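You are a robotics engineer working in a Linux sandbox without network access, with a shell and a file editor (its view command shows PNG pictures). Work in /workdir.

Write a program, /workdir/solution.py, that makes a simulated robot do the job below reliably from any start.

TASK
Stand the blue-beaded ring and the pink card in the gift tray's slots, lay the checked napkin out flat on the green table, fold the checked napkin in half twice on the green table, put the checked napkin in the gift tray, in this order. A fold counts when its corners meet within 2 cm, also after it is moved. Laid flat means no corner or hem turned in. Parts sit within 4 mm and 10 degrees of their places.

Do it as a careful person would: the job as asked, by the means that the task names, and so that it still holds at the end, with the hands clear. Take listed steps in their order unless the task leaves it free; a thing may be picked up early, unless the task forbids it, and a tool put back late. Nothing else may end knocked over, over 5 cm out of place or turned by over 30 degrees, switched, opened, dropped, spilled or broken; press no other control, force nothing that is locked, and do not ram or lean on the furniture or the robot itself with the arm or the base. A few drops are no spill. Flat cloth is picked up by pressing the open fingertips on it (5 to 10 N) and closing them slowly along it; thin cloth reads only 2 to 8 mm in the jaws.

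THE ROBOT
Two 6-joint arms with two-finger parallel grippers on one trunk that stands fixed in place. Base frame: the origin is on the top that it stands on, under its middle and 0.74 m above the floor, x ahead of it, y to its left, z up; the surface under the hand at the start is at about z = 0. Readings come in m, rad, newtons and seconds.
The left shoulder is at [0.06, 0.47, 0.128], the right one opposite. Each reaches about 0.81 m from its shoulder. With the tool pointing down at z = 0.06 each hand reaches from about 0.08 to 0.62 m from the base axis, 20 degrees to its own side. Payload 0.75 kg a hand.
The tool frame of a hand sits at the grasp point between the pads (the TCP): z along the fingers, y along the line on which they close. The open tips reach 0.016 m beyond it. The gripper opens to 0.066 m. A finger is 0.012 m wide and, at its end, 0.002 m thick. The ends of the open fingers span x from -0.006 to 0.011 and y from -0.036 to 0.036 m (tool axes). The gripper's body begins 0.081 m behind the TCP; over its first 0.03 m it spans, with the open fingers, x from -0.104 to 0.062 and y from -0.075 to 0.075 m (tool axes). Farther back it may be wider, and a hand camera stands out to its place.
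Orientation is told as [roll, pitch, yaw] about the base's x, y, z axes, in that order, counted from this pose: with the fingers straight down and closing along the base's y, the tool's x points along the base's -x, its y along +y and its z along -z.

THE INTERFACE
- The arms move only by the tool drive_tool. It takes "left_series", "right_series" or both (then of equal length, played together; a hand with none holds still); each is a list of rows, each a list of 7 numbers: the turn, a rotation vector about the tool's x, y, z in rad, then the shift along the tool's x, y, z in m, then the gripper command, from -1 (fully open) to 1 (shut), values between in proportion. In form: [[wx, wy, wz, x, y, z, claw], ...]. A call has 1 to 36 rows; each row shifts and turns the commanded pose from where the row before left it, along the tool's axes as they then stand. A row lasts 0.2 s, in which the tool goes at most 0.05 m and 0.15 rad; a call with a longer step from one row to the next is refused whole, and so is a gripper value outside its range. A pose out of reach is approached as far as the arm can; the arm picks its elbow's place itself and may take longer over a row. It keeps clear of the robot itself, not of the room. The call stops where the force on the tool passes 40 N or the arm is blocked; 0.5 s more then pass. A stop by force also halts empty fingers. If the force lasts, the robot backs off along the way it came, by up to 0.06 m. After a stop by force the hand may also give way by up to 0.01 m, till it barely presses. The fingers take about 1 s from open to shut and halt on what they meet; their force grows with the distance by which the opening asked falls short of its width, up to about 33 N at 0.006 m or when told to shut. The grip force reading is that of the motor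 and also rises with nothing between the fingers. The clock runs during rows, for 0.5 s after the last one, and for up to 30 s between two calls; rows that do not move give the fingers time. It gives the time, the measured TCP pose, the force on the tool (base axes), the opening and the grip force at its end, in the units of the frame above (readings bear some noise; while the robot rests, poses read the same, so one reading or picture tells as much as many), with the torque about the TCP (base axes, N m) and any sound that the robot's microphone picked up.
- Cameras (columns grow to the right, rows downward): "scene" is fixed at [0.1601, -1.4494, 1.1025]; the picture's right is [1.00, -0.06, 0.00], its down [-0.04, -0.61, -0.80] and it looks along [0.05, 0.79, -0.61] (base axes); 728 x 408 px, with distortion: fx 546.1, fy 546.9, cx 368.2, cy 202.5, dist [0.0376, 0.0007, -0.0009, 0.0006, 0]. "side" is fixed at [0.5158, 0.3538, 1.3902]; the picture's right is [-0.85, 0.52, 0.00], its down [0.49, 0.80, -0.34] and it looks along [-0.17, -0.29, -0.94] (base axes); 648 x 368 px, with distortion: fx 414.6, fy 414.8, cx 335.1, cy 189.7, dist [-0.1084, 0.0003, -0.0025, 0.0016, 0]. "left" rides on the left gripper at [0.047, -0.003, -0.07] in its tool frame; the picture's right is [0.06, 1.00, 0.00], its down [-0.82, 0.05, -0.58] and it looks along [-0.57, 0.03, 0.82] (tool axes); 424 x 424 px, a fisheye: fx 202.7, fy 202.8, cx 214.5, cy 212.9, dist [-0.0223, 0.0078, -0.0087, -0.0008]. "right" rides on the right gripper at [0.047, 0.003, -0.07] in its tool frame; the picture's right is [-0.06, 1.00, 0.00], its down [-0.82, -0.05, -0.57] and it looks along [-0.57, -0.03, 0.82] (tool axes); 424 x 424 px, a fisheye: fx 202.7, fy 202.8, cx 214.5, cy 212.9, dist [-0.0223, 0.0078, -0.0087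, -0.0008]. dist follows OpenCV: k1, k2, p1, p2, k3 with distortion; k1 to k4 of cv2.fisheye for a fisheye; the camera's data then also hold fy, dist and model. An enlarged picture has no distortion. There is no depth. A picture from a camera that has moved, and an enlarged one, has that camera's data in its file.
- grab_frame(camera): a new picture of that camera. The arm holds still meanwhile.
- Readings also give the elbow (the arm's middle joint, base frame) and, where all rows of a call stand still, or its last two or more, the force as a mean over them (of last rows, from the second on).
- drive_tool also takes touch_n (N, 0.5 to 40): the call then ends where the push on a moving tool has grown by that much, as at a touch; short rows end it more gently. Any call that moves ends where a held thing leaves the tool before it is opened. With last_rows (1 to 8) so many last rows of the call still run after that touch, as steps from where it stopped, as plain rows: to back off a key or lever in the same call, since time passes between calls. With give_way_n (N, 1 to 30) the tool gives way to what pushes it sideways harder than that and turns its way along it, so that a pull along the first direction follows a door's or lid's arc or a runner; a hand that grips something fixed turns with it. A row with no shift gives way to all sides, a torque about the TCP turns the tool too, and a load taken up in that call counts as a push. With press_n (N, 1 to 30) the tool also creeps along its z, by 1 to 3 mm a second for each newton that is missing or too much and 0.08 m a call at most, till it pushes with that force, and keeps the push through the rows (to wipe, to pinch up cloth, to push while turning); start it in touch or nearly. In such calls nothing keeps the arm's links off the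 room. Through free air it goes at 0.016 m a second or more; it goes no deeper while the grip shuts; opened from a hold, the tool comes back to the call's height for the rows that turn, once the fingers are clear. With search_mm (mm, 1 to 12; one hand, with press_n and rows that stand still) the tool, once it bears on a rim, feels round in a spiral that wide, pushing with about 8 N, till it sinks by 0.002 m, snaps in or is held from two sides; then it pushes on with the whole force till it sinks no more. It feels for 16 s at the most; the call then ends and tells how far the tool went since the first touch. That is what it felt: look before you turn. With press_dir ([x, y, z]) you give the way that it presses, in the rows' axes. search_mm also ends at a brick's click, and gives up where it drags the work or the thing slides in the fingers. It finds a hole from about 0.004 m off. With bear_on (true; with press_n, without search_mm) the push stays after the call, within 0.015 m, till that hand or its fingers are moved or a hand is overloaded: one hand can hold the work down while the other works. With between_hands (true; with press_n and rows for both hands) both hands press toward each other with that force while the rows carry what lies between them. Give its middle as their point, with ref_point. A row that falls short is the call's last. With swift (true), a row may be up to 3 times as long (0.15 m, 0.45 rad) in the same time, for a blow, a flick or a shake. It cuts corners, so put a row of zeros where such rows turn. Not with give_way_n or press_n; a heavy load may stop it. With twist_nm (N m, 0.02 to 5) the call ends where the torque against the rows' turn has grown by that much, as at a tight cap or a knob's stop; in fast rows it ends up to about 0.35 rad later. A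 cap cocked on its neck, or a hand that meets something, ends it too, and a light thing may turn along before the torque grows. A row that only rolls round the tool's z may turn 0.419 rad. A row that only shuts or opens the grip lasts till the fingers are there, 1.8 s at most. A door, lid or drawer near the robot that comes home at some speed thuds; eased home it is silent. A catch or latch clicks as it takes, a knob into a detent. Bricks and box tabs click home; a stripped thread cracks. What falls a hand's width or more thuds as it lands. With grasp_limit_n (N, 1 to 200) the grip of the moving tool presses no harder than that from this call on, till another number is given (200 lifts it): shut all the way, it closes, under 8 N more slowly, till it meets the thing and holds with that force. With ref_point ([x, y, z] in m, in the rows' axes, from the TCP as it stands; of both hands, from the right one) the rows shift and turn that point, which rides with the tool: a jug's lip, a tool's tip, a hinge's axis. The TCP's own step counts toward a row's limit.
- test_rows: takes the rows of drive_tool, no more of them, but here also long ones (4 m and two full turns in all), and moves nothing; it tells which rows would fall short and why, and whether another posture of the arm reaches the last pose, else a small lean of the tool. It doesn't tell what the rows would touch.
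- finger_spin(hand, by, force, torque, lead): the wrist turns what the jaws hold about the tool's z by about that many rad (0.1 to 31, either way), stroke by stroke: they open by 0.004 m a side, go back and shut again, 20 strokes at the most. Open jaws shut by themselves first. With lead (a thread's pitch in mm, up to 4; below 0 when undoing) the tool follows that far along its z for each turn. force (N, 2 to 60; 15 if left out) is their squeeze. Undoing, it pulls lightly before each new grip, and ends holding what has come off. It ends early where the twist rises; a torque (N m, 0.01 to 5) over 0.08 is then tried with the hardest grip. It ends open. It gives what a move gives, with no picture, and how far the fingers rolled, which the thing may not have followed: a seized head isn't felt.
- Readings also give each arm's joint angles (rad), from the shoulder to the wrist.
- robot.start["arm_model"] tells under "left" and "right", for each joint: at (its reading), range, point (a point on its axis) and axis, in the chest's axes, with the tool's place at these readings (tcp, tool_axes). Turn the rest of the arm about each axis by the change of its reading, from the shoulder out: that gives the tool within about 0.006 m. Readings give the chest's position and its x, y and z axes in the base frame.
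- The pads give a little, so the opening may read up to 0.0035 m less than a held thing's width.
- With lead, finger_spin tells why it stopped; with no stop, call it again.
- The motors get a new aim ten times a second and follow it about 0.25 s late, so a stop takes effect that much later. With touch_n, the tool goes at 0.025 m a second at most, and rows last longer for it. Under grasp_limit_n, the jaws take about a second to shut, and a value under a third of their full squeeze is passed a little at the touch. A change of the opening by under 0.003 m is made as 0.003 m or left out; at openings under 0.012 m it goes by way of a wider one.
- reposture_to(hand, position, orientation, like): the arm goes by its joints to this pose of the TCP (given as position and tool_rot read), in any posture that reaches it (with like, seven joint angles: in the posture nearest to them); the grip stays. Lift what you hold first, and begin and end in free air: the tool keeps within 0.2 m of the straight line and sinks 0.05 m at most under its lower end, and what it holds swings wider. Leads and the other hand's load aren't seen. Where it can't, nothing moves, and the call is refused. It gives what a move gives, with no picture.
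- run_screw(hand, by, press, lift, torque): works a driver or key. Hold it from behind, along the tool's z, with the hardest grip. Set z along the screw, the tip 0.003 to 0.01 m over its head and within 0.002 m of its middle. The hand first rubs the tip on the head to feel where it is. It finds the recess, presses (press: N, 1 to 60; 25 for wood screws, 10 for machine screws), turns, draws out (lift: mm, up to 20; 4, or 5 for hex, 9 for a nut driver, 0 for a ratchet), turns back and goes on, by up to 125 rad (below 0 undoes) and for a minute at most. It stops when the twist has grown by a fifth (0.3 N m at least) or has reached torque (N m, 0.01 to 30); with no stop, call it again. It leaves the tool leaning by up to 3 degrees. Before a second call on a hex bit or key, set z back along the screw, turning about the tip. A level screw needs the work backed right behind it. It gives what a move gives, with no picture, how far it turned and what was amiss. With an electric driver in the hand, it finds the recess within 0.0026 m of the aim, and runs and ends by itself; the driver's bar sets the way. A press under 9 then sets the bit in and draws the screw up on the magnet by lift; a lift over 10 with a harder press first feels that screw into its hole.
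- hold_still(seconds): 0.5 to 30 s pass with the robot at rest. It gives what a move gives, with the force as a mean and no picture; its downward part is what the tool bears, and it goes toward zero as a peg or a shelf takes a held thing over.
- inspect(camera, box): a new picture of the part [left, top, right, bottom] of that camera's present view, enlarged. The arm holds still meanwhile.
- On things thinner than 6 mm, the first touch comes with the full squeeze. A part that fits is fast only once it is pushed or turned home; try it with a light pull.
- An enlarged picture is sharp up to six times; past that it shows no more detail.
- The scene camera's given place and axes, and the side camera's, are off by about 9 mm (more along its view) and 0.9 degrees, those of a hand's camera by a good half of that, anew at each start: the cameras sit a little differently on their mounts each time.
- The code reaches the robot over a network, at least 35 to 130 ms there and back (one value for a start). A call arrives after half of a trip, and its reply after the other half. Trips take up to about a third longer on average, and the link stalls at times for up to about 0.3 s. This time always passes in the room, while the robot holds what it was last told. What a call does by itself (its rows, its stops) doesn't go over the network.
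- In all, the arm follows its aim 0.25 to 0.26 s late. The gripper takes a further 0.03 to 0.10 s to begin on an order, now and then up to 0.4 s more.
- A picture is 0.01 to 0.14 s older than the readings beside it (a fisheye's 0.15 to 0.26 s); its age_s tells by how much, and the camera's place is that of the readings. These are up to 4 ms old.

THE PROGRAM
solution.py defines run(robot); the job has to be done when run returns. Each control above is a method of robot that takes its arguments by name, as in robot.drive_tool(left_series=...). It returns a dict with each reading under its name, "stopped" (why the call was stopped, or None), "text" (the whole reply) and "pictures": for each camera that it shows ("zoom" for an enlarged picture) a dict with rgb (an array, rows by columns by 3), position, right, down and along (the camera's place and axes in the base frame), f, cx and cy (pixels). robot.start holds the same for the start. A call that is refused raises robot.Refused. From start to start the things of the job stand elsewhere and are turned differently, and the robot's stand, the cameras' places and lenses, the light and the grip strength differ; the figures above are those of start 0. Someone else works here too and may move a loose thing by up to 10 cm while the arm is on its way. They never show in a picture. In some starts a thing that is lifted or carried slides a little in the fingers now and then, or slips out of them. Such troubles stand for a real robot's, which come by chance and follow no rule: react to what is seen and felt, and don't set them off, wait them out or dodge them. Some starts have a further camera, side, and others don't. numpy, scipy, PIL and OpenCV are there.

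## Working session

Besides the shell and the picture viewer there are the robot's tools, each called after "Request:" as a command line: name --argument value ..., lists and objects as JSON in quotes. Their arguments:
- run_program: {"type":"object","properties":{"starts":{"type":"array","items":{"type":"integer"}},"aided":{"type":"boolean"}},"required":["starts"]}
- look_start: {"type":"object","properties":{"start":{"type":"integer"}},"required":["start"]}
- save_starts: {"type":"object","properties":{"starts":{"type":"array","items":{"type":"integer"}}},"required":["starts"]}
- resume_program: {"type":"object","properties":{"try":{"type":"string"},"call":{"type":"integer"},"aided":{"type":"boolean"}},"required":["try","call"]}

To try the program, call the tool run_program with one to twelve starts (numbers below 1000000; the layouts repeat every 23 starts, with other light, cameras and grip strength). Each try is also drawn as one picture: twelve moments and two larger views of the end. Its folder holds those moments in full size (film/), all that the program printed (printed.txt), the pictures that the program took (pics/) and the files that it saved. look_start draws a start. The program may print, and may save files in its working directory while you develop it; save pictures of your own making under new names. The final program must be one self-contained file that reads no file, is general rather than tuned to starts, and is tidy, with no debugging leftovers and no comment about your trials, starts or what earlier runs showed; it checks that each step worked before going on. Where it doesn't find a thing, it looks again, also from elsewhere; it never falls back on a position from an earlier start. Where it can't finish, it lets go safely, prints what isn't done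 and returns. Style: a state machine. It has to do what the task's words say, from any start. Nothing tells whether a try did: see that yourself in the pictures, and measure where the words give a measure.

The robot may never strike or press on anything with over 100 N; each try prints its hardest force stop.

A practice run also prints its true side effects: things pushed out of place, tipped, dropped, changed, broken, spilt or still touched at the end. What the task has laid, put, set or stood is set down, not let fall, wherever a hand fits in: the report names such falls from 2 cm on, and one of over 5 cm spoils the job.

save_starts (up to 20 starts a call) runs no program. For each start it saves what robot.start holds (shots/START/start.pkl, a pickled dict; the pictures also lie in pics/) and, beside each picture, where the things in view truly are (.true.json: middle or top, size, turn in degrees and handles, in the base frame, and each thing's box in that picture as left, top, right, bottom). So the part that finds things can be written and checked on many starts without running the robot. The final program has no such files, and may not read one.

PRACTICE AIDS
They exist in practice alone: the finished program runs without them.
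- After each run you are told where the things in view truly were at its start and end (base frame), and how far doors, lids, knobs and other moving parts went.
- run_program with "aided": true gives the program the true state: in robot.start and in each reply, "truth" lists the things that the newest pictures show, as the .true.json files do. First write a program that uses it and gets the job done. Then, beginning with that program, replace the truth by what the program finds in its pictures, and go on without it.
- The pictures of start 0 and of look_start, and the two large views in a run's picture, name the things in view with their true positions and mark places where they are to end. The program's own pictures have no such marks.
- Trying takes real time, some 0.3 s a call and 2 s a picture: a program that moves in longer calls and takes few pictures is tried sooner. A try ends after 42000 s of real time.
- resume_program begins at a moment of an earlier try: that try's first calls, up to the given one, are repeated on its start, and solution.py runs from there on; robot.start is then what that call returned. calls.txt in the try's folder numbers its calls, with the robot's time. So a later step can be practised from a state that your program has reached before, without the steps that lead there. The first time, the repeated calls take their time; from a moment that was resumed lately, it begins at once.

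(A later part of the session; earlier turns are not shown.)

```bash
cd /workdir && cat src/i_job.py
```

```text
from h_parts import *

# ---------------------------------------------------------------------------- the job

BENCH_SIDE = np.array([0.19, 0.26, 0.0])        # round here the things are looked for first

# A state may be entered so often; after a trouble in it the job goes on in the fallback state.
State = namedtuple("State", "visits fallback")
STATES = {"survey": State(3, "survey"),
          "ring": State(14, "ring"),
          "card": State(10, "card"),
          "stand_back": State(5, "stand_back"),
          "clear_table": State(4, "clear_table"),
          "inspect_napkin": State(70, "inspect_napkin"),
          "flatten": State(45, "inspect_napkin"),
          "first_fold": State(10, "inspect_napkin"),
          "second_fold": State(8, "inspect_napkin"),
          "stow_napkin": State(6, "inspect_napkin"),
          "block_back": State(5, "block_back")}
STEPS = ["stand the ring in its slot", "stand the card in its slot", "lay the napkin out flat",
         "fold the napkin twice", "put the napkin in the tray"]


class Job:
    """The job as a state machine. Each state is a method that does a step and returns the next state."""

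    def __init__(self, robot):
        self.body = Body(robot)
        self.room, self.left, self.right = self.body.room, self.body.left, self.body.right
        self.visits = Counter()
        self.done = 0               # of the STEPS
        self.unsure = set()         # things to look for anew before they are handled
        self.tray = None            # its x, y and yaw
        self.napkin = BENCH         # where it was last seen or laid
        self.top = None             # its last view
        self.folds = 0              # begun since it last lay flat
        self.used = []              # places of the last pinches

    def run(self, state="survey"):
        while state and self.visits[state] < STATES[state].visits:
            self.visits[state] += 1
            LOG('state', state)
            try:
                state = getattr(self, state)()
            except (Trouble, self.body.robot.Refused) as trouble:
                print(f"{state}: {trouble}")
                LOG('trouble', trouble)
                self.recover(trouble)
                state = STATES[state].fallback
        self.finish()

    # ------------------------------------------------------------------------ states

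    def survey(self):
        """Calibrate the arms and their cameras on the table and the tray, and find the things."""
        body, room = self.body, self.room
        for arm in body.arms:
            body.synchronise(arm)
        pictures = survey(body, 0.02 * (self.visits["survey"] - 1))
        tray = guess_tray(pictures)
        if tray is None:
            raise Trouble("the tray is not in view")
        table, tray, miss = calibrate(body.arms, pictures, tray)
        LOG('calibrated', table, tray, miss)
        if miss > 0.6:
            raise Trouble("the pictures don't agree")
        room.table = table
        self.note_tray(tray)
        body.greens = {arm: np.median([p.green for p in pictures if p.arm is arm], axis=0) for arm in body.arms}
        pictures = [picture for picture in pictures if picture.arm is self.left]
        for name in ("ring", "full stand", "block"):
            frame = spot(room, name, pictures, BENCH_SIDE, 0.5)
            if frame is None:
                find(body, name, BENCH_SIDE)
            else:
                note_place(room, name, frame)
        room.boxes.pop("napkin", None)
        heap = TopView(pictures, room, 0.02)
        centre, size, degrees = cv2.minAreaRect(heap.outline[:, :2].astype(np.float32))
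        self.napkin = heap.middle
        room.boxes["napkin"] = Box(at_height(centre, 0), np.radians(degrees), size, 0.08)
        return "ring"

    def ring(self):
        """One move of the ring: onto its foot, to the right hand, or into its slot."""
        body, slot = self.body, self.slot("ring")
        frame, places = self.locate("ring"), hand_over_places(self.room, "ring")
        if has_fallen(frame):
            arms = sorted(body.arms, key=lambda arm: norm(frame.p - arm.shoulder))
            if not any(bring(body, arm, "fallen ring", places) for arm in arms):
                raise Trouble("the fallen ring is out of reach")
            return "ring"
        slot = None if self.is_far(frame) else slot_in(body, self.right, "ring", slot)
        if slot is None:
            if not any(bring(body, self.left, name, places) for name in ("ring", "cornered ring")):
                raise Trouble("the ring is out of reach")
            return "ring"
        seen = measure(body, self.right, "ring", shifted(slot, SLOT_FLOOR * Z), LOOSE)
        if seen is None:
            raise Trouble("the ring is not in its slot")
        note_place(self.room, "ring", seen)
        if not is_seated(seen, slot):
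            return "ring"
        self.done = 1
        return "card"

    def card(self):
        """One move of the card: in its stand to the right hand, or from there into its slot."""
        body, slot = self.body, self.slot("card")
        far = self.right.cargo is None and self.is_far(self.locate("card"))
        slot = None if far else slot_in(body, self.right, "card", slot)
        if slot is None:
            if not bring(body, self.left, "full stand", hand_over_places(self.room, "stand")):
                nudge_stand(body, self.left)
            return "card"
        seen = card_in_slot(body, self.right, slot)
        if seen is None or not is_seated(seen, slot):
            raise Trouble("the card is not in its slot")
        self.done = 2
        return "stand_back"

    def stand_back(self):
        return "clear_table" if self.put_back("stand") else "stand_back"

    def clear_table(self):
        """Move the ring's block aside if the napkin would sweep over it."""
        self.unsure.add("block")
        frame = self.locate("block")
        if box_distance(WORK, rectangle(frame.p, bearing(frame.R[:, 0]), BLOCK.size, 0.0)).min() < 0.005:
            if not any(bring(self.body, arm, "block", places_aside(self.room, frame)) for arm in self.body.arms):
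                raise Trouble("the block is out of reach")
            return "clear_table"
        del self.room.boxes["napkin"]
        return "inspect_napkin"

    def inspect_napkin(self):
        """See how the napkin lies, and go on from there."""
        top = self.top = see_napkin(self.body, self.napkin)
        self.napkin, folds = top.middle, folds_of(top)
        LOG('napkin', top, folds)
        if self.folds == 2 and lies_in(top, self.room.boxes["bed"]):
            self.done = 5
            return "block_back"
        if folds is None or folds > self.folds or box_distance(WORK, top.outline).max() > 0.1:
            self.done = 2
            return "flatten"
        self.done = 3 + folds // 2
        return ("first_fold", "second_fold", "stow_napkin")[folds]

    def flatten(self):
        """Spread the napkin by the likeliest hem; if none shows, trail it out by a corner."""
        body, top, used = self.body, self.top, self.used
        self.folds = 0
        hems = [hem._replace(merit=hem.merit - 0.3 * sum(staleness(grip.p, used) for grip in hem.grips))
                for hem in (top.hems() if top.area > 0.036 else [])]
        for hem in sorted(hems, key=lambda hem: -hem.merit)[:6]:
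            lay = hem.merit > 0.55 and plan_spread(body, hem.grips, top.middle)
            if lay:
                LOG('hem', hem)
                self.used = used[-4:] + [grip.p for grip in hem.grips]
                self.used, self.napkin = spread(body, lay), BENCH
                return "inspect_napkin"
        poses, path = plan_trail(body, top, used)
        LOG('trail', poses)
        self.used = used[-4:] + [pose.p for pose in poses.values()]
        pinch(body, poses)
        self.napkin = BENCH
        body.follow(path, step=0.033, free=False, skip=["bed"])
        release(body, list(poses))
        self.used = []
        return "inspect_napkin"

    def first_fold(self):
        return self.fold_once(fold_grips(self.top.quad()[0], X, 0.013), [0.24 * X, 0.27 * X], X, 0.27, 0.03)

    def second_fold(self):
        corners = self.top.quad()[0]
        along = max(np.diff(corners[:3], axis=0), key=norm)
        edges = np.array([[0.305, -0.02, 0.0], [0.28, -0.005, 0.0], [0.33, -0.005, 0.0]])
        return self.fold_once(fold_grips(corners, along, 0.018), edges, Y, 0.22, 0.012)

    def stow_napkin(self):
        self.note_tray(find_tray(self.body, self.tray))
        bed = self.room.boxes["bed"]
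        stow(self.body, self.top.quad()[0], bed)
        self.napkin = bed.centre
        return "inspect_napkin"

    def block_back(self):
        return None if self.put_back("block") else "block_back"

    # ------------------------------------------------------------------------ helpers of the states

    def note_tray(self, tray):
        self.tray = tray
        self.room.boxes.update({name: in_tray(tray, box) for name, box in TRAY_PARTS.items()})

    def slot(self, name):
        if "tray" in self.unsure:
            self.note_tray(find_tray(self.body, self.tray))
            self.unsure.remove("tray")
        return frame_of(in_tray(self.tray, SLOTTED[name]))

    def locate(self, name):
        """A thing's frame; after a trouble it is looked for anew."""
        place = ITEMS[name].place
        if place in self.unsure:
            find(self.body, name, self.room.frames[place].p)
            self.unsure.remove(place)
        return self.room.frames[place]

    def is_far(self, frame):
        """Whether a thing is better brought nearer than taken by the right hand where it stands."""
        return norm((frame.p - self.right.shoulder)[:2]) > 0.6

    def is_home(self, name):
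        home = self.room.homes.get(name)
        off = home and compose(inverse(home), self.room.frames[name])
        return home is None or (norm(off.p) < 0.043 and off.R[0, 0] > 0.94)

    def put_back(self, name):
        """Stand a block where it was first grasped, or as near as a hand gets; tells whether it is seen there."""
        if not self.is_home(name):
            self.locate(name)
            goals = places_near(self.room.homes[name])
            arm = next((arm for arm in self.body.arms if bring(self.body, arm, name, goals)), None)
            seen = arm and measure(self.body, arm, name, self.room.frames[name])
            if not seen:
                raise Trouble(f"the {name} is not back in its place")
            note_place(self.room, name, seen)
        return self.is_home(name)

    def fold_once(self, grips, edges, back, run, stroke):
        lay = plan_fold(self.body, grips, self.top.middle, edges, back, run)
        if lay is None:
            self.folds = -1
            raise NoWay("the napkin can't be folded where it lies")
        self.folds = folds_of(self.top) + 1
        fold(self.body, lay, stroke)
        self.napkin = lay.edge + 0.07 * back
        return "inspect_napkin"

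    def attempt(self, action, *arguments):
        """Do something that may fail without further harm; tells whether it worked."""
        try:
            action(*arguments)
            return True
        except (Trouble, self.body.robot.Refused) as trouble:
            LOG('trouble', trouble)
            print(f"while letting go: {trouble}")
            return False

    def recover(self, trouble, keep_card=True):
        """Set down what the hands hold, and raise them. A card is kept, as it can't be picked off the table."""
        body = self.body
        self.unsure |= {"ring", "stand", "block"} | ({"tray"} if "slot" in str(trouble) else set())
        for arm in body.arms:
            if not isinstance(trouble, (Stopped, NoWay)):
                arm.push = np.zeros(3)
            if arm.cargo and (isinstance(trouble, Lost) or arm.gap < arm.cargo.grasp.width - 0.006):
                name, arm.cargo, frame = arm.cargo.name, None, compose(arm.pose, arm.cargo.held)
                if name != "card":
                    note_place(self.room, name, level(frame, 0.0))
            if arm.cargo and not (keep_card and arm.cargo.name == "card"):
                self.attempt(carry, body, arm, hand_over_places(self.room, arm.cargo.name))
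                self.attempt(put_down, body, arm)
        holders = [arm for arm in body.arms if holds_cloth(arm)]
        for arm in body.arms:
            if arm.cargo is None and arm not in holders and arm.pose.p[2] < 0.1:
                self.attempt(body.grip, {arm: max(arm.width, DEEP_BITE)})
                self.attempt(withdraw, body, [arm])
        if holders:
            self.napkin = at_height(holders[0].pose.p, 0)
            self.attempt(lower_cloth, body, holders)
            self.attempt(release, body, holders)

    def finish(self):
        """Let go, put back what was moved aside, clear the hands and tell what is not done."""
        if self.done < len(STEPS):
            self.recover(Trouble("giving up"), keep_card=False)
            for name in ("stand", "block") if self.done > 1 else ():
                self.attempt(self.put_back, name)
        self.attempt(self.body.travel, {arm: arm.parked for arm in self.body.arms})
        left = STEPS[self.done:] + [f"put the {name} back" for name in ("stand", "block") if not self.is_home(name)]
        print("Not done: " + "; ".join(left) + "." if left else "All done.")


def run(robot):
    Job(robot).run()
```

```bash
cd /workdir && cat src/g_cloth.py
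```

```text
from f_map import *

# ---------------------------------------------------------------------------- handling the napkin

HOVER = 0.08
TOUCH = 0.005               # height of fingertips that just touch the cloth
DEEP_BITE = 0.048           # the jaws' opening for a pinch through all layers
BENCH = np.array([0.34, 0.0, 0.0])                      # where both hands work with ease
WORK = Box(np.array([0.38, 0.01, 0.0]), 0.0, (0.52, 0.42), 1.0)     # what the napkin sweeps over
V = dict(overshoot=0.0, stroke=0.02, stretch=0.3)  # dev


def overview(body, centre):
    """Look at the table round a point, with each hand that gets near enough."""
    postures, lookers = {arm: arm.parked for arm in body.arms}, []
    for arm in body.arms:
        poses, costs = [], []
        for out, aside, z in itertools.product((0, 0.05, 0.1, 0.17, 0.25, 0.35), (0.14, 0.2), (0.3, 0.34)):
            near = at_height(centre, z) + arm.side * aside * Y
            tip = near + out * unit(at_height(arm.shoulder - near, 0))
            aim = at_height(centre, 0) + arm.side * 0.05 * Y - tip
            poses.append(Pose(tip, attitude(bearing(tip - arm.shoulder), np.arctan2(norm(aim[:2]), z), bearing(aim))))
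            costs.append(2 * norm(aim[:2]))
        for choice in body.ranked(arm, poses, costs):
            if body.clearance({**postures, arm: choice.q}) > 0.02:
                postures[arm] = choice.q
                lookers.append(arm)
                break
    body.travel(postures, widths=dict.fromkeys(body.arms, OPEN))
    return [body.look(arm) for arm in lookers]


def see_napkin(body, near):
    """The napkin from above. It is looked for round a point first, and then all over the table."""
    for place in (near, BENCH, BENCH + 0.33 * Y, BENCH - 0.33 * Y, BENCH - 0.25 * X):
        try:
            top = TopView(overview(body, place), body.room)
        except Unseen:
            continue
        return top if norm(top.middle - place) < 0.12 else TopView(overview(body, top.middle), body.room)
    raise Trouble("the napkin is nowhere to be seen")


def level_choices(body, arm, tip, yaws, costs):
    """Poses at a point that have both fingertips level, easiest first."""
    out = tip - arm.shoulder
    ways = [(Pose(tip, attitude(yaw, lean)), cost) for yaw, cost in zip(yaws, costs)
            for lean in np.arange(-0.75, 0.76, 0.15) if lean * np.cos(yaw - bearing(out)) > -0.2 or norm(out[:2]) < 0.45]
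    return body.ranked(arm, *zip(*ways), skip=["bed"])


def pinch_choices(body, arm, grip, askew=(0, 0.25, -0.25)):
    turns, width = np.tile(askew, 2), arm.width
    arm.width = DEEP_BITE
    choices = level_choices(body, arm, at_height(grip.p, TOUCH),
                            grip.across + np.repeat([0.5, -0.5], len(askew)) * np.pi + turns, 1.5 * np.abs(turns))
    arm.width = width
    return choices


def compatible(body, choices):
    """Pairs of a choice for each hand that keep the arms apart, easiest first."""
    balls = {arm: [arm.balls(choice.q) for choice in choices[arm]] for arm in body.arms}
    pairs = []
    for (a, u), (b, v) in itertools.product(*(zip(choices[arm], balls[arm]) for arm in body.arms)):
        gap = gap_between(u, v) - 0.012
        if gap > 0:
            pairs.append((a.cost + b.cost + np.exp(-gap / 0.02), dict(zip(body.arms, (a, b)))))
    return sorted(pairs, key=lambda pair: pair[0])


def hovering(arm, pose, height=HOVER):
    above = shifted(pose, height * Z)
    return above if arm.solve(above) is not None else arm.upright(above.p, yaw_of(pose.R))


def holds_cloth(arm):
    return arm.cargo is None and arm.width < 0.001 and arm.gap > 0.0007


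def pinch(body, poses, bite=BITE, force=4):
    """Pinch the cloth up at these poses."""
    postures = {arm: arm.solve(hovering(arm, poses[arm])) if arm in poses else arm.parked for arm in body.arms}
    body.travel(postures, widths=dict.fromkeys(poses, bite))
    body.move({arm: shifted(pose, 0.01 * Z) for arm, pose in poses.items()}, step=0.025, rest=1, skip=["bed"])
    body.move(poses, step=0.008, rest=1, free=False, skip=["bed"])
    body.bear_down(list(poses), force)
    LOG('press', poses)
    body.grip(dict.fromkeys(poses, 0.0), pace=0.006)
    LOG('shut', poses)
    for arm in poses:
        arm.push = np.zeros(3)
    body.move({arm: shifted(arm.aim, 0.018 * Z) for arm in poses}, step=0.004, free=False, skip=["bed"])
    LOG('lifted', poses)
    if not all(map(holds_cloth, poses)):
        raise Trouble("a pinch came up empty")


def open_along(body, arms, way, further, width):
    """Open the jaws with the rear fingers staying put, then stroke on along a way."""
    count = int(width / 0.008)
    paths = {arm: [shifted(arm.aim, way * width / 2 * (i + 1) / count) for i in range(count)] for arm in arms}
    tracks = {arm: [(q, width * (i + 1) / count) for i, q in enumerate(plan)]
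              for arm, plan in body.plan(paths, {arm: arm.goal for arm in arms}).items()}
    body.play(tracks, free=False)
    LOG('open', arms)
    if further:
        body.move({arm: shifted(arm.aim, way * further) for arm in arms}, step=0.008, free=False)


def withdraw(body, arms):
    for arm in arms:
        arm.push = np.zeros(3)
    body.follow({arm: [shifted(arm.aim, 0.02 * Z), hovering(arm, arm.aim)] for arm in arms}, step=0.025)


def release(body, arms):
    body.grip(dict.fromkeys(arms, DEEP_BITE), pace=0.008)
    withdraw(body, arms)


def lower_cloth(body, arms):
    """Bring hands that hold the cloth down to the table: straight down, or else toward the bench."""
    for other in set(body.arms) - set(arms):
        body.travel({other: other.parked})
    offset = at_height(BENCH - np.mean([arm.pose.p for arm in arms], axis=0), 0)
    for share in (0.0, 0.5, 1.0):
        try:
            return body.move({arm: arm.upright(at_height(arm.pose.p + share * offset, 0.015), yaw_of(arm.pose.R), 0.3)
                              for arm in arms}, step=0.025, free=False, skip=["bed"])
        except NoWay:
            continue


def carried(ways, least=0.0, spacing=0.08):
    """Upright poses along equally long lists of points and yaws, one list for each arm."""
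    paths = {arm: [] for arm in ways}
    for k in range(len(next(iter(ways.values()))) - 1):
        count = int(max(norm(way[k + 1][0] - way[k][0]) for way in ways.values()) / spacing) + 1
        for arm, way in ways.items():
            (a, u), (b, v) = way[k:k + 2]
            paths[arm] += [arm.upright(a + (b - a) * t, u + (v - u) * t, least) for t in np.arange(1, count + 1) / count]
    return paths


def staleness(point, used):
    """How near a point is to places where pinches led nowhere."""
    return sum(np.exp(-(norm((point - other)[:2]) / 0.035) ** 2) for other in used)


def trail_lines(body, arm):
    """Where the far corner of a trailed napkin may come to lie, and the way it is trailed; best first."""
    x, y, angle = np.array(list(itertools.product(np.arange(0.2, 0.56, 0.03), np.arange(-0.12, 0.13, 0.03),
                                                  np.arange(0, 2 * np.pi, 0.15)))).T
    tails, alongs = np.c_[x, y, 0 * x], np.c_[np.cos(angle), np.sin(angle), 0 * x]
    covered = (tails[:, None] + np.array([0, 0.13, 0.13, 0.28, 0.28, 0.45])[:, None] * alongs[:, None]
               + np.array([0, 0.11, -0.11, 0.07, -0.07, 0])[:, None] * np.cross(Z, alongs)[:, None])
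    cost = (20 * np.maximum(0.035 - body.room.distance(covered).min(1), 0)
            + 8 * np.maximum(norm((covered[:, -1] - arm.shoulder)[:, :2]) - 0.58, 0)
            + 8 * np.maximum(norm((tails - arm.shoulder)[:, :2]) - 0.55, 0)
            + 8 * np.maximum(0.15 - covered[..., 0].min(1), 0) + 4 * norm(tails + 0.08 * alongs - [0.31, 0, 0]))
    return [(tails[i], alongs[i]) for i in np.argsort(cost)[:3]]


def plan_trail(body, top, used):
    """A pinch, and a path that lifts the napkin by it and trails it out across the table."""
    lines = {arm: trail_lines(body, arm) for arm in body.arms}
    for corner in sorted(top.corners(), key=lambda corner: 0.15 * staleness(corner.p - 0.04 * corner.outward, used)
                         - norm(corner.p - top.middle) - 0.1 * corner.true):
        grips = (Grip(corner.p - bite * corner.outward, bearing(corner.outward) + turn)
                 for bite in np.arange(0.03, 0.09, 0.004) for turn in (np.pi / 2, 0))
        grip = next(filter(top.has_room, grips), None)
        for arm in sorted(body.arms, key=lambda arm: norm(corner.p - arm.shoulder) - 0.2 * arm.side) if grip else ():
            for choice, (tail, along) in itertools.product(pinch_choices(body, arm, grip)[:6], lines[arm]):
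                yaw = yaw_of(choice.pose.R)
                last = yaw + wrap(bearing(along) - bearing(corner.outward))
                over = at_height((grip.p + top.middle) / 2, 0.2)
                way = [(at_height(grip.p, 0.03), yaw), (over, yaw), (at_height(top.middle, 0.47), (3 * yaw + last) / 4),
                       (at_height(tail - 0.03 * along, 0.49), last), (at_height(tail + 0.03 * along, 0.4), last),
                       (at_height(tail + 0.4 * along, 0.03), last), (at_height(tail + 0.43 * along, TOUCH + 0.003), last)]
                path = carried({arm: way})
                try:
                    body.plan(path, {arm: choice.q}, 0.08, skip=["arms", "bed"])
                    return {arm: choice.pose}, path
                except NoWay:
                    continue
    raise Trouble("no corner of the napkin is within reach")


class Lay:
    """Lifts the napkin by two points and lays it down behind the hands.

    The hands come down on either side of the point edge, with the cloth trailing toward back. They start
    run behind that point. So much cloth as hang is below them, and is dragged from its first touch on."""

    def __init__(self, body, choices, middle, turn, edge, back, hang, run, roll=0.0):
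        self.body, self.edge, self.back, self.roll = body, edge, back, roll
        self.poses = {arm: choice.pose for arm, choice in choices.items()}
        left, right = (self.poses[arm].p for arm in body.arms)
        self.span, angle, start = norm(left - right), bearing(left - right), (left + right) / 2
        self.yaws = {arm: yaw_of(pose.R) - angle for arm, pose in self.poses.items()}
        self.square, high = angle + turn, 1.25 * hang + 0.025
        aloft = at_height(edge + 0.5 * run * back, high)
        self.up = [(start + 0.02 * Z, angle), (at_height((start + middle) / 2, 0.5 * hang), angle),
                   (at_height((middle + aloft) / 2, high - 0.05), angle + turn / 2), (aloft, self.square)]
        self.down = self.up[-1:] + [(at_height(edge + share * run * back, z), self.square) for share, z in (
            (0.88, high), (0.96, high - 0.01), (0.99, high - 0.025), (1.0, hang + 0.035), (0.985, hang + 0.029),
            (0.95, hang + 0.023), (0.89, hang + 0.013), (0.65, 0.9 * hang), (0.42, 0.68 * hang), (0.2, 0.025 + 0.27 * hang))]
        plans = body.plan(self.abreast(self.up, self.span), {arm: choice.q for arm, choice in choices.items()}, 0.08)
        self.descent(self.span, {arm: plan[-1] for arm, plan in plans.items()}, 0.08)

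    def abreast(self, stops, span):
        """Paths of both hands, a span apart, through a list of their middle and the bearing from right to left."""
        return carried({arm: [(middle + arm.side * span / 2 * heading(angle), self.yaws[arm] + angle)
                              for middle, angle in stops] for arm in self.body.arms}, 0.45 if span < 0.24 else 0.0)

    def descent(self, span, starts, step):
        """Joint angles that lay the cloth down, and end with the leading fingertips on the table."""
        body = self.body
        ends = {arm: level_choices(body, arm, at_height(self.edge, TOUCH + 0.001) + arm.side * span / 2 * heading(self.square),
                                   [self.yaws[arm] + self.square], [0.0]) for arm in body.arms}
        over = V['overshoot'] * (self.roll > 0)
        for _, choices in compatible(body, ends)[:4]:
            paths = self.abreast(self.down, span)
            for arm, choice in choices.items():
                end = Pose(choice.pose.p, rot(self.roll * np.cross(self.back, Z)) @ choice.pose.R)
                last = ((0.015, 0.022), (-0.004, 0.01)) if not over else ((0.0, 0.04), (-over, 0.03), (-0.6 * over, 0.012))
                paths[arm] += [shifted(end, z * Z + behind * self.back) for behind, z in last] + [end]
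            try:
                plans = body.plan(paths, starts, step)
                body.plan({arm: [shifted(path[-1], -(0.047 if self.roll else 0.03) * self.back)] for arm, path in paths.items()},
                          {arm: plan[-1] for arm, plan in plans.items()}, step)
                return plans
            except NoWay:
                continue
        raise NoWay("the hands can't lay the napkin down there")

    def apart(self):
        return norm(self.body.left.pose.p - self.body.right.pose.p)

    def draw_taut(self):
        """Part the hands till the cloth holds them back; returns how far apart they then are."""
        for span in np.arange(self.span + 0.014, 1.3 * SIDE, 0.014):
            self.body.follow(self.abreast(self.up[-1:] * 2, span), step=0.004, free=False)
            if span - self.apart() > 0.008:
                return self.apart()
        raise Trouble("the napkin is not held by both hands")

    def run(self, stretch):
        self.body.follow(self.abreast(self.up, self.span), step=0.033, rest=1)
        span = self.draw_taut() if stretch else self.span + 0.002
        LOG('taut', self.span, span, self)
        self.body.run(self.descent(span, {arm: arm.goal for arm in self.body.arms}, 0.028), rest=1, free=False)
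        LOG('laid')


def first_lay(options):
    """The cheapest of several lays, given by cost and arguments, that the arms can carry out; or None."""
    for _, arguments in sorted(options, key=lambda option: option[0])[:14]:
        try:
            return Lay(*arguments)
        except NoWay:
            continue
    return None


def plan_spread(body, grips, middle):
    """A lay by a hem: toward the robot where the hem can be turned that way, as the hands then have the longer run."""
    options = []
    for ends in (grips, grips[::-1]):
        turn = wrap(np.pi / 2 - bearing(ends[0].p - ends[1].p))
        back = np.sign(np.cross(heading(ends[0].across), ends[0].p - ends[1].p)[2]) * X
        edge, run = (BENCH - 0.115 * X, 0.42) if back[0] > 0 else (BENCH + 0.13 * X, 0.36)
        if abs(turn) < 2.0:
            pairs = compatible(body, {arm: pinch_choices(body, arm, grip)[:14] for arm, grip in zip(body.arms, ends)})
            options += [(cost + 0.3 * abs(turn) - back[0], (body, choices, middle, turn, edge, back, 0.29, run, 0.14))
                        for cost, choices in pairs[:7]]
    return first_lay(options)


def spread(body, lay):
    """Lift the napkin by a hem, draw it taut and lay it out; returns where the hands let go."""
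    pinch(body, lay.poses)
    lay.run(stretch=lay.span < V['stretch'])
    body.bear_down(body.arms, 4)
    ends = [arm.pose.p for arm in body.arms]
    open_along(body, body.arms, -lay.back, V['stroke'], BITE)
    withdraw(body, body.arms)
    return ends


def fold_grips(corners, along, inset):
    """Grips at the middles of those two sides of the napkin that run about along a direction."""
    k = np.argmax(np.abs(unit(np.roll(corners, -1, 0) - corners)[:2] @ along))
    a, b, c, d = np.roll(corners, -k, 0)
    first, second = (a + b) / 2, (c + d) / 2
    inward = unit(second - first)
    return [Grip(first + inset * inward, bearing(b - a)), Grip(second - inset * inward, bearing(c - d))]


def plan_fold(body, grips, middle, edges, back, run):
    options = []
    for ends in (grips, grips[::-1]):
        turn = wrap(bearing(back) + np.pi / 2 - bearing(ends[0].p - ends[1].p), np.pi)
        pairs = compatible(body, {arm: pinch_choices(body, arm, grip, [0])[:14] for arm, grip in zip(body.arms, ends)})
        options += [(cost + 0.3 * k, (body, choices, middle, turn, edge, back, 0.146, run))
                    for cost, choices in pairs[:3] for k, edge in enumerate(edges)]
    return first_lay(options)


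def fold(body, lay, stroke):
    """Lift the napkin by the middles of two sides, so that it hangs in halves, and lay it down so."""
    pinch(body, lay.poses, DEEP_BITE)
    lay.run(stretch=False)
    body.settle({arm: shifted(arm.aim, 0.003 * Z) for arm in body.arms}, 0.0015, 1)
    open_along(body, body.arms, -lay.back, stroke, 0.03)
    withdraw(body, body.arms)


def folds_of(top):
    """How often the napkin is neatly folded in half, to judge by its outline; None if it is not neat."""
    corners, strays = top.quad()
    sides = norm(np.roll(corners, -1, 0) - corners)
    long, short = sorted((sides[::2], sides[1::2]), key=lambda pair: -pair.sum())
    whole, half = (0.322, 0.36), (0.15, 0.181)
    for folds, ranges in enumerate(((whole, whole), (whole, half), (half, half))):
        if strays < 0.011 and all(low < pair.min() and pair.max() < high for pair, (low, high) in zip((long, short), ranges)):
            return folds
    return None


def lies_in(top, bed):
    """Whether the folded napkin lies within the tray's bed, no larger than it was."""
    size = cv2.minAreaRect(top.outline[:, :2].astype(np.float32))[1]
    return box_distance(bed._replace(top=1.0), top.outline).max() < -0.002 and 0.11 < min(size) and max(size) < 0.19


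def stow(body, corners, bed):
    """Pinch the folded napkin at its last fold, and draw it over the tray's rim onto the bed."""
    arm, forward = body.right, heading(bed.yaw - np.pi / 2)
    k = np.argmax((np.roll(corners, -1, 0) + corners) @ forward)
    a, b = np.roll(corners, -k, 0)[:2]
    grip = Grip((a + b) / 2 + 0.026 * np.cross(Z, unit(b - a)), bearing(b - a))
    for choice in pinch_choices(body, arm, grip, [0])[:6]:
        yaw = yaw_of(choice.pose.R)
        last = yaw + wrap(bed.yaw - grip.across, np.pi)
        way = [(at_height(grip.p, 0.025), yaw), (at_height(grip.p + 0.05 * forward, 0.06), yaw)] + [
            (at_height(bed.centre + along * forward, z), last)
            for along, z in ((-0.08, 0.06), (-0.005, 0.055), (0.055, 0.018), (0.06, 0.011))]
        path = carried({arm: way})
        try:
            body.plan(path, {arm: choice.q}, 0.08, skip=["arms", "bed"])
        except NoWay:
            continue
        pinch(body, {arm: choice.pose}, DEEP_BITE)
        body.follow(path, step=0.02, free=False, skip=["bed"])
        body.bear_down([arm], 3)
        return release(body, [arm])
    raise NoWay("the folded napkin can't be brought to the tray from there")
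```

```bash
cd /workdir && cat src/a_head.py src/b_arm.py
```

```text
"""Pack the gift tray: ring and card into their slots, napkin spread, folded twice and laid in.

Lengths are in metres and angles in radians, all in the base frame unless a name says otherwise.
A hand's pose has the tool's axes and lies between the fingertips.
"""
import itertools
from collections import Counter, namedtuple

import cv2
import numpy as np
from scipy import ndimage
from scipy.optimize import least_squares
from scipy.spatial.transform import Rotation

X, Y, Z = np.eye(3)
OPEN = 0.066                                # widest opening of the jaws
TIP = np.array([0.0035, 0.0, 0.016])        # middle of the fingertips, in the tool frame
DOWN = np.diag([-1.0, 1.0, -1.0])           # tool axes with the fingers straight down


HOOK = [lambda *a, **k: None]  # dev
LOG = lambda *a, **k: HOOK[0](*a, **k)  # dev


class Trouble(Exception):
    """A step did not work out."""


class Unseen(Trouble):
    """A thing is not in the pictures."""


class NoWay(Trouble):
    """A move was not made, for lack of reach or room."""


class Stopped(Trouble):
    """The robot ended a move early."""


class Lost(Stopped):
    """What a hand held has left it."""


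# ---------------------------------------------------------------------------- geometry

Pose = namedtuple("Pose", "p R")


def norm(v):
    return np.linalg.norm(v, axis=-1)


def unit(v):
    v = np.asarray(v, float)
    return v / np.maximum(norm(v), 1e-12)[..., None]


def rot(w):
    return cv2.Rodrigues(np.asarray(w, float))[0]


def rotvec(R):
    return Rotation.from_matrix(R).as_rotvec()


def nearest_rotation(M):
    u, _, v = np.linalg.svd(M)
    return u @ v


def wrap(angle, period=2 * np.pi):
    return (angle + period / 2) % period - period / 2


def heading(angle):
    return np.array([np.cos(angle), np.sin(angle), 0.0])


def bearing(v):
    return np.arctan2(v[1], v[0])


def at_height(p, z):
    return np.array([p[0], p[1], z], float)


def attitude(yaw, lean=0.0, toward=None):
    """Tool axes turned by yaw about the vertical, the fingers leaning toward a bearing."""
    toward = yaw if toward is None else toward
    return rot(lean * heading(toward - np.pi / 2)) @ rot(yaw * Z) @ DOWN


def yaw_of(R):
    """The yaw that attitude() takes to give these axes."""
    M = R @ DOWN
    return np.arctan2(M[1, 0] - M[0, 1], M[0, 0] + M[1, 1])


def compose(a, b):
    """Pose b, told in a's axes, in the frame that a is told in."""
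    return Pose(a.p + a.R @ b.p, a.R @ b.R)


def inverse(a):
    return Pose(-a.R.T @ a.p, a.R.T)


def shifted(pose, by):
    return Pose(pose.p + by, pose.R)


def backed(pose, by):
    """A hand's pose, drawn back along its fingers."""
    return shifted(pose, -by * pose.R[:, 2])


def blend(a, b, t):
    return Pose(a.p + (b.p - a.p) * t, rot(rotvec(b.R @ a.R.T) * t) @ a.R)


def outside(beyond):
    """Distance from a solid, given how far a point lies beyond its faces."""
    return norm(np.maximum(beyond, 0)) + np.minimum(beyond.max(-1), 0)


def drum_distance(centre, size, points):
    """Distance from an upright drum of some radius and height."""
    return outside(np.stack([norm((points - centre)[..., :2]), points[..., 2]], -1) - size)


def rectangle(centre, yaw, size, z):
    """Corners, counter-clockwise, of a level rectangle whose first side runs along yaw."""
    signs = np.array([[-1, -1], [1, -1], [1, 1], [-1, 1]]) * np.asarray(size) / 2
    return at_height(centre, z) + signs @ [heading(yaw), heading(yaw + np.pi / 2)]
from a_head import *

# ---------------------------------------------------------------------------- arms


class Arm:
    """One arm: its kinematics, the errors of its readings, and what it was last told."""

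    JOINTS = [0, 1, 3, 4, 5, 6]
    # Spread of the errors: joint zeros, place and tilt of the base, place and turn of the camera.
    SPREAD = np.array([0.03] * 6 + [0.003] * 3 + [0.003] * 2 + [0.006] * 3 + [0.007] * 3)
    STIFFNESS = np.array([200.0, 400.0, 190.0, 50.0, 50.0, 20.0])       # of the joints, N m per rad
    # Balls that enclose the gripper's body and camera: x, y, z from the fingertips, and radius.
    HAND = np.array([[0.045, 0.0, -0.09, 0.025], [-0.09, 0.0, -0.112, 0.022], [-0.045, 0.0, -0.125, 0.035],
                     [0.0, 0.055, -0.12, 0.03], [0.0, -0.055, -0.12, 0.03], [0.0, 0.0, -0.14, 0.045]])
    FINGER = np.array([[-0.005, 0.016, -0.068, 0.026], [-0.003, 0.011, -0.04, 0.018], [-0.001, 0.005, -0.015, 0.011]])
    SOLID = 16                                                          # so many balls come before the fingers'
    NO_BALLS = np.zeros((0, 4))
    # The robot keeps these balls of the hand out of a drum of this radius and height round the arm's base.
    ENVELOPE = np.array([[x, side * y, z, radius] for side in (1, -1) for x, y, z, radius in (
        (-0.006, 0.034, -0.054, 0.023), (-0.067, 0.028, -0.117, 0.022), (0.029, 0.038, -0.102, 0.024))])
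    DRUM = np.array([0.117, 0.083])

    def __init__(self, start, name):
        self.name = name
        self.side = 1 if name == "left" else -1
        model = start["arm_model"][name]
        chest, axes = np.array(start["chest position"]), np.array(start["chest axes"])
        self.zero = np.array(model["at"])[self.JOINTS]
        self.limits = np.array(model["range"])[self.JOINTS]
        self.points = np.array(model["point"])[self.JOINTS] @ axes + chest
        self.axes = unit(np.array(model["axis"])[self.JOINTS] @ axes)
        R = nearest_rotation((np.array(model["tool_axes"]) @ axes).T)
        self.tool = Pose(np.array(model["tcp"]) @ axes + chest + R @ TIP, R)
        self.shoulder = self.points[1]
        self.errors = np.zeros(len(self.SPREAD))
        self.read(start)
        self.mount = compose(inverse(self.reading), camera_pose(start["pictures"][name]))
        self.bias, self.push = np.zeros(6), np.zeros(3)
        self.berth = 0.008                  # that the hand gives the drum
        self.cargo = None                   # the rigid thing in the hand
        self.width = OPEN if self.gap > OPEN - 0.003 else self.gap
        self.take_reading_as_command()

    def read(self, reply):
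        R = Rotation.from_euler("xyz", reply[self.name + "_tool_rot"]).as_matrix() @ DOWN
        self.reading = Pose(reply[self.name + "_position"] + R @ TIP, R)
        self.q = self.joints_of(self.reading, np.array(reply[self.name + "_joint angles"])[self.JOINTS])
        self.gap = reply[self.name + "_grip_width"]
        self.force = np.array(reply.get(self.name + "_mean force", reply[self.name + "_force"]))

    def take_reading_as_command(self):
        self.command, self.goal, self.way = self.reading, self.q, np.zeros(6)

    def chain(self, q):
        """Tool pose, and a point and the direction of each joint's axis, at these joint angles."""
        R, t = np.eye(3), np.zeros(3)
        points, axes = np.empty((6, 3)), np.empty((6, 3))
        for j in range(6):
            points[j], axes[j] = R @ self.points[j] + t, R @ self.axes[j]
            R = R @ rot(self.axes[j] * (q[j] - self.zero[j]))
            t = points[j] - R @ self.points[j]
        return Pose(R @ self.tool.p + t, R @ self.tool.R), points, axes

    def invert(self, pose, seed):
        """Joint angles next to the seed that come nearest to a pose, and by how much they miss it."""
        q = np.array(seed, float)
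        for _ in range(25):
            (p, R), points, axes = self.chain(q)
            miss = np.r_[pose.p - p, 0.2 * rotvec(pose.R @ R.T)]
            if norm(miss) < 1e-6:
                break
            J = np.r_[np.cross(axes, p - points).T, 0.2 * axes.T]
            step = np.linalg.solve(J.T @ J + 1e-6 * np.eye(6), J.T @ miss)
            q += step * min(1.0, 0.5 / np.abs(step).max())
        return q, norm(miss)

    def joints_of(self, reading, seed):
        q, miss = self.invert(reading, seed)
        return q if miss < 1e-4 and np.abs(q - seed).max() < 0.005 else np.array(seed)

    def pose_at(self, q, errors=None):
        """Where the tool truly is when the joints read q."""
        e = self.errors if errors is None else errors
        p, R = self.chain(q + e[:6])[0]
        tilt = rot([e[9], e[10], 0.0])
        return Pose(self.shoulder + tilt @ (p - self.shoulder) + e[6:9], tilt @ R)

    def mount_with(self, errors):
        return Pose(self.mount.p + errors[11:14], rot(errors[14:17]) @ self.mount.R)

    def camera_at(self, q, errors=None):
        e = self.errors if errors is None else errors
        return compose(self.pose_at(q, e), self.mount_with(e))

    @property
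    def parked(self):
        """Joint angles at which the arm is out of the other one's way."""
        return self.solve(self.upright(np.array([0.34, 0.44 * self.side, 0.24]), -0.5 * self.side))

    @property
    def load(self):
        """Balls round the cargo."""
        return self.cargo.balls if self.cargo else self.NO_BALLS

    @property
    def pose(self):
        return self.pose_at(self.q)

    @property
    def aim(self):
        return self.pose_at(self.goal)

    def balls(self, q):
        """Centres and radii of balls that enclose the arm, its fingers and its load."""
        (p, R), points, axes = self.chain(q + self.errors[:6])
        shoulder, elbow, wrist = points[[1, 2, 4]]
        knee = elbow + 0.06 * np.sign(self.axes[1] @ np.cross(self.tool.p - self.shoulder, Z)) * unit(
            np.cross(axes[1], elbow - shoulder))
        finger = self.FINGER + [0, self.width / 2, 0, 0]
        hand = np.r_[self.HAND, finger, finger * [1, -1, 1, 1], self.load]
        centres = np.r_[np.linspace(shoulder, knee, 5)[1:], np.linspace(elbow, wrist, 6), p + hand[:, :3] @ R.T]
        return centres, np.r_[[0.045] * 10, hand[:, 3]]

    def posture_for(self, pose):
        """A first guess of the joint angles: elbow up, forearm unrolled, wrist bent down."""
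        out = pose.p - 0.216 * pose.R[:, 2] - self.shoulder
        sense = self.axes[0, 2]
        q = np.array([sense * bearing(out), 0.0, 1.5, 0.0, 1.5, 0.0])
        R = self.chain(q)[0].R
        swing = np.cross(R[:, 2], pose.R[:, 2])
        R = rot(unit(swing) * np.arctan2(norm(swing), R[:, 2] @ pose.R[:, 2])) @ R
        q[5] = np.sign(self.axes[5] @ self.tool.R[:, 2]) * rotvec(R.T @ pose.R)[2]
        return q

    def solve(self, pose, seed=None):
        """The joint readings at which the tool truly has this pose, or None if it can't."""
        e = self.errors
        untilt = rot([-e[9], -e[10], 0.0])
        ideal = Pose(self.shoulder + untilt @ (pose.p - self.shoulder - e[6:9]), untilt @ pose.R)
        q, miss = self.invert(ideal, self.posture_for(ideal) if seed is None else seed + e[:6])
        q -= e[:6]
        if seed is None:
            q[5] = wrap(q[5])
        return q if miss < 1e-4 and self.margin(q) > 0 else None

    def upright(self, tip, yaw, least=0.0):
        """The pose at a point that leans outward no more than the arm needs to reach it."""
        upper, fore, hand = norm(np.diff([self.shoulder, self.points[2], self.points[4], self.tool.p], axis=0))
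        out, leans = tip - self.shoulder, np.arange(least, 1.75, 0.02)
        far, high = norm(out[:2]) - hand * np.sin(leans), out[2] + hand * np.cos(leans)
        span = np.hypot(far, high)
        dip = np.arccos(np.clip((span ** 2 + fore ** 2 - upper ** 2) / (2 * span * fore), -1, 1))
        bend = np.pi / 2 - leans + np.arctan2(high, far) - dip
        strain = np.maximum(span - upper - fore + 0.036, 0) * 30 + np.maximum(bend - self.limits[4, 1] + 0.2, 0)
        return Pose(np.asarray(tip, float), attitude(yaw, leans[np.argmin(strain + 0.3 * leans)], bearing(out)))

    def margin(self, q):
        """How far a posture is from the joints' ends, a straight elbow, a straight wrist and the arm's base."""
        ends = min((q - self.limits[:, 0]).min(), (self.limits[:, 1] - q).min()) - 0.05
        p, R = self.chain(q)[0]
        base = drum_distance(self.shoulder, self.DRUM, p + self.ENVELOPE[:, :3] @ R.T) - self.ENVELOPE[:, 3]
        return min(ends, q[2] - 0.4, q[4] - 0.2, 20 * (base.min() - self.berth))

    def lead(self, q):
        """By how much the joints' command has to lead them against sag and friction, and to push."""
        (p, _), points, axes = self.chain(q)
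        reach = norm((points[4] - self.shoulder)[:2])
        sag = np.array([0.0, -0.05 * reach, -0.0045, 0.0, -0.0015, 0.0])
        friction = np.array([0.0033, 0.009 + 0.018 * reach, 0.006, 0.0025, 0.003, 0.005])
        return self.bias + sag + self.way * friction + np.cross(axes, p - points) @ self.push / self.STIFFNESS

    def learn(self):
        """At rest in free air: take up a part of what the joints that moved fell short of their goal."""
        short = 0.6 * np.clip(self.goal - self.q, -0.02, 0.02) * (np.abs(self.way) == 1)
        self.bias, self.goal = self.bias + short, self.goal - short

    def order(self, q, width):
        """The pose to command next, so that the joints go to q, and the gripper's value for this width."""
        self.way = np.clip(self.way + (q - self.goal) / 0.001, -1, 1)
        self.goal, self.width = q, width
        self.command = self.chain(q + self.lead(q))[0]
        return self.command, np.clip(1 - 2 * width / OPEN, -1, 1)


def drive_row(old, new, claw):
    shift, turn = compose(inverse(old), new)
    return [float(v) for v in np.r_[rotvec(turn), shift + TIP - turn @ TIP, claw]]


def rows_between(a, b, step, turn):
    """How many rows it takes from one pose to another."""
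    return int(max(1, np.ceil(norm(b.p - a.p) / step), np.ceil(norm(rotvec(b.R @ a.R.T)) / turn)))


def camera_pose(data):
    axes = np.array([data["right"], data["down"], data["along"]], float)
    return Pose(np.array(data["position"], float), nearest_rotation(axes.T))
```

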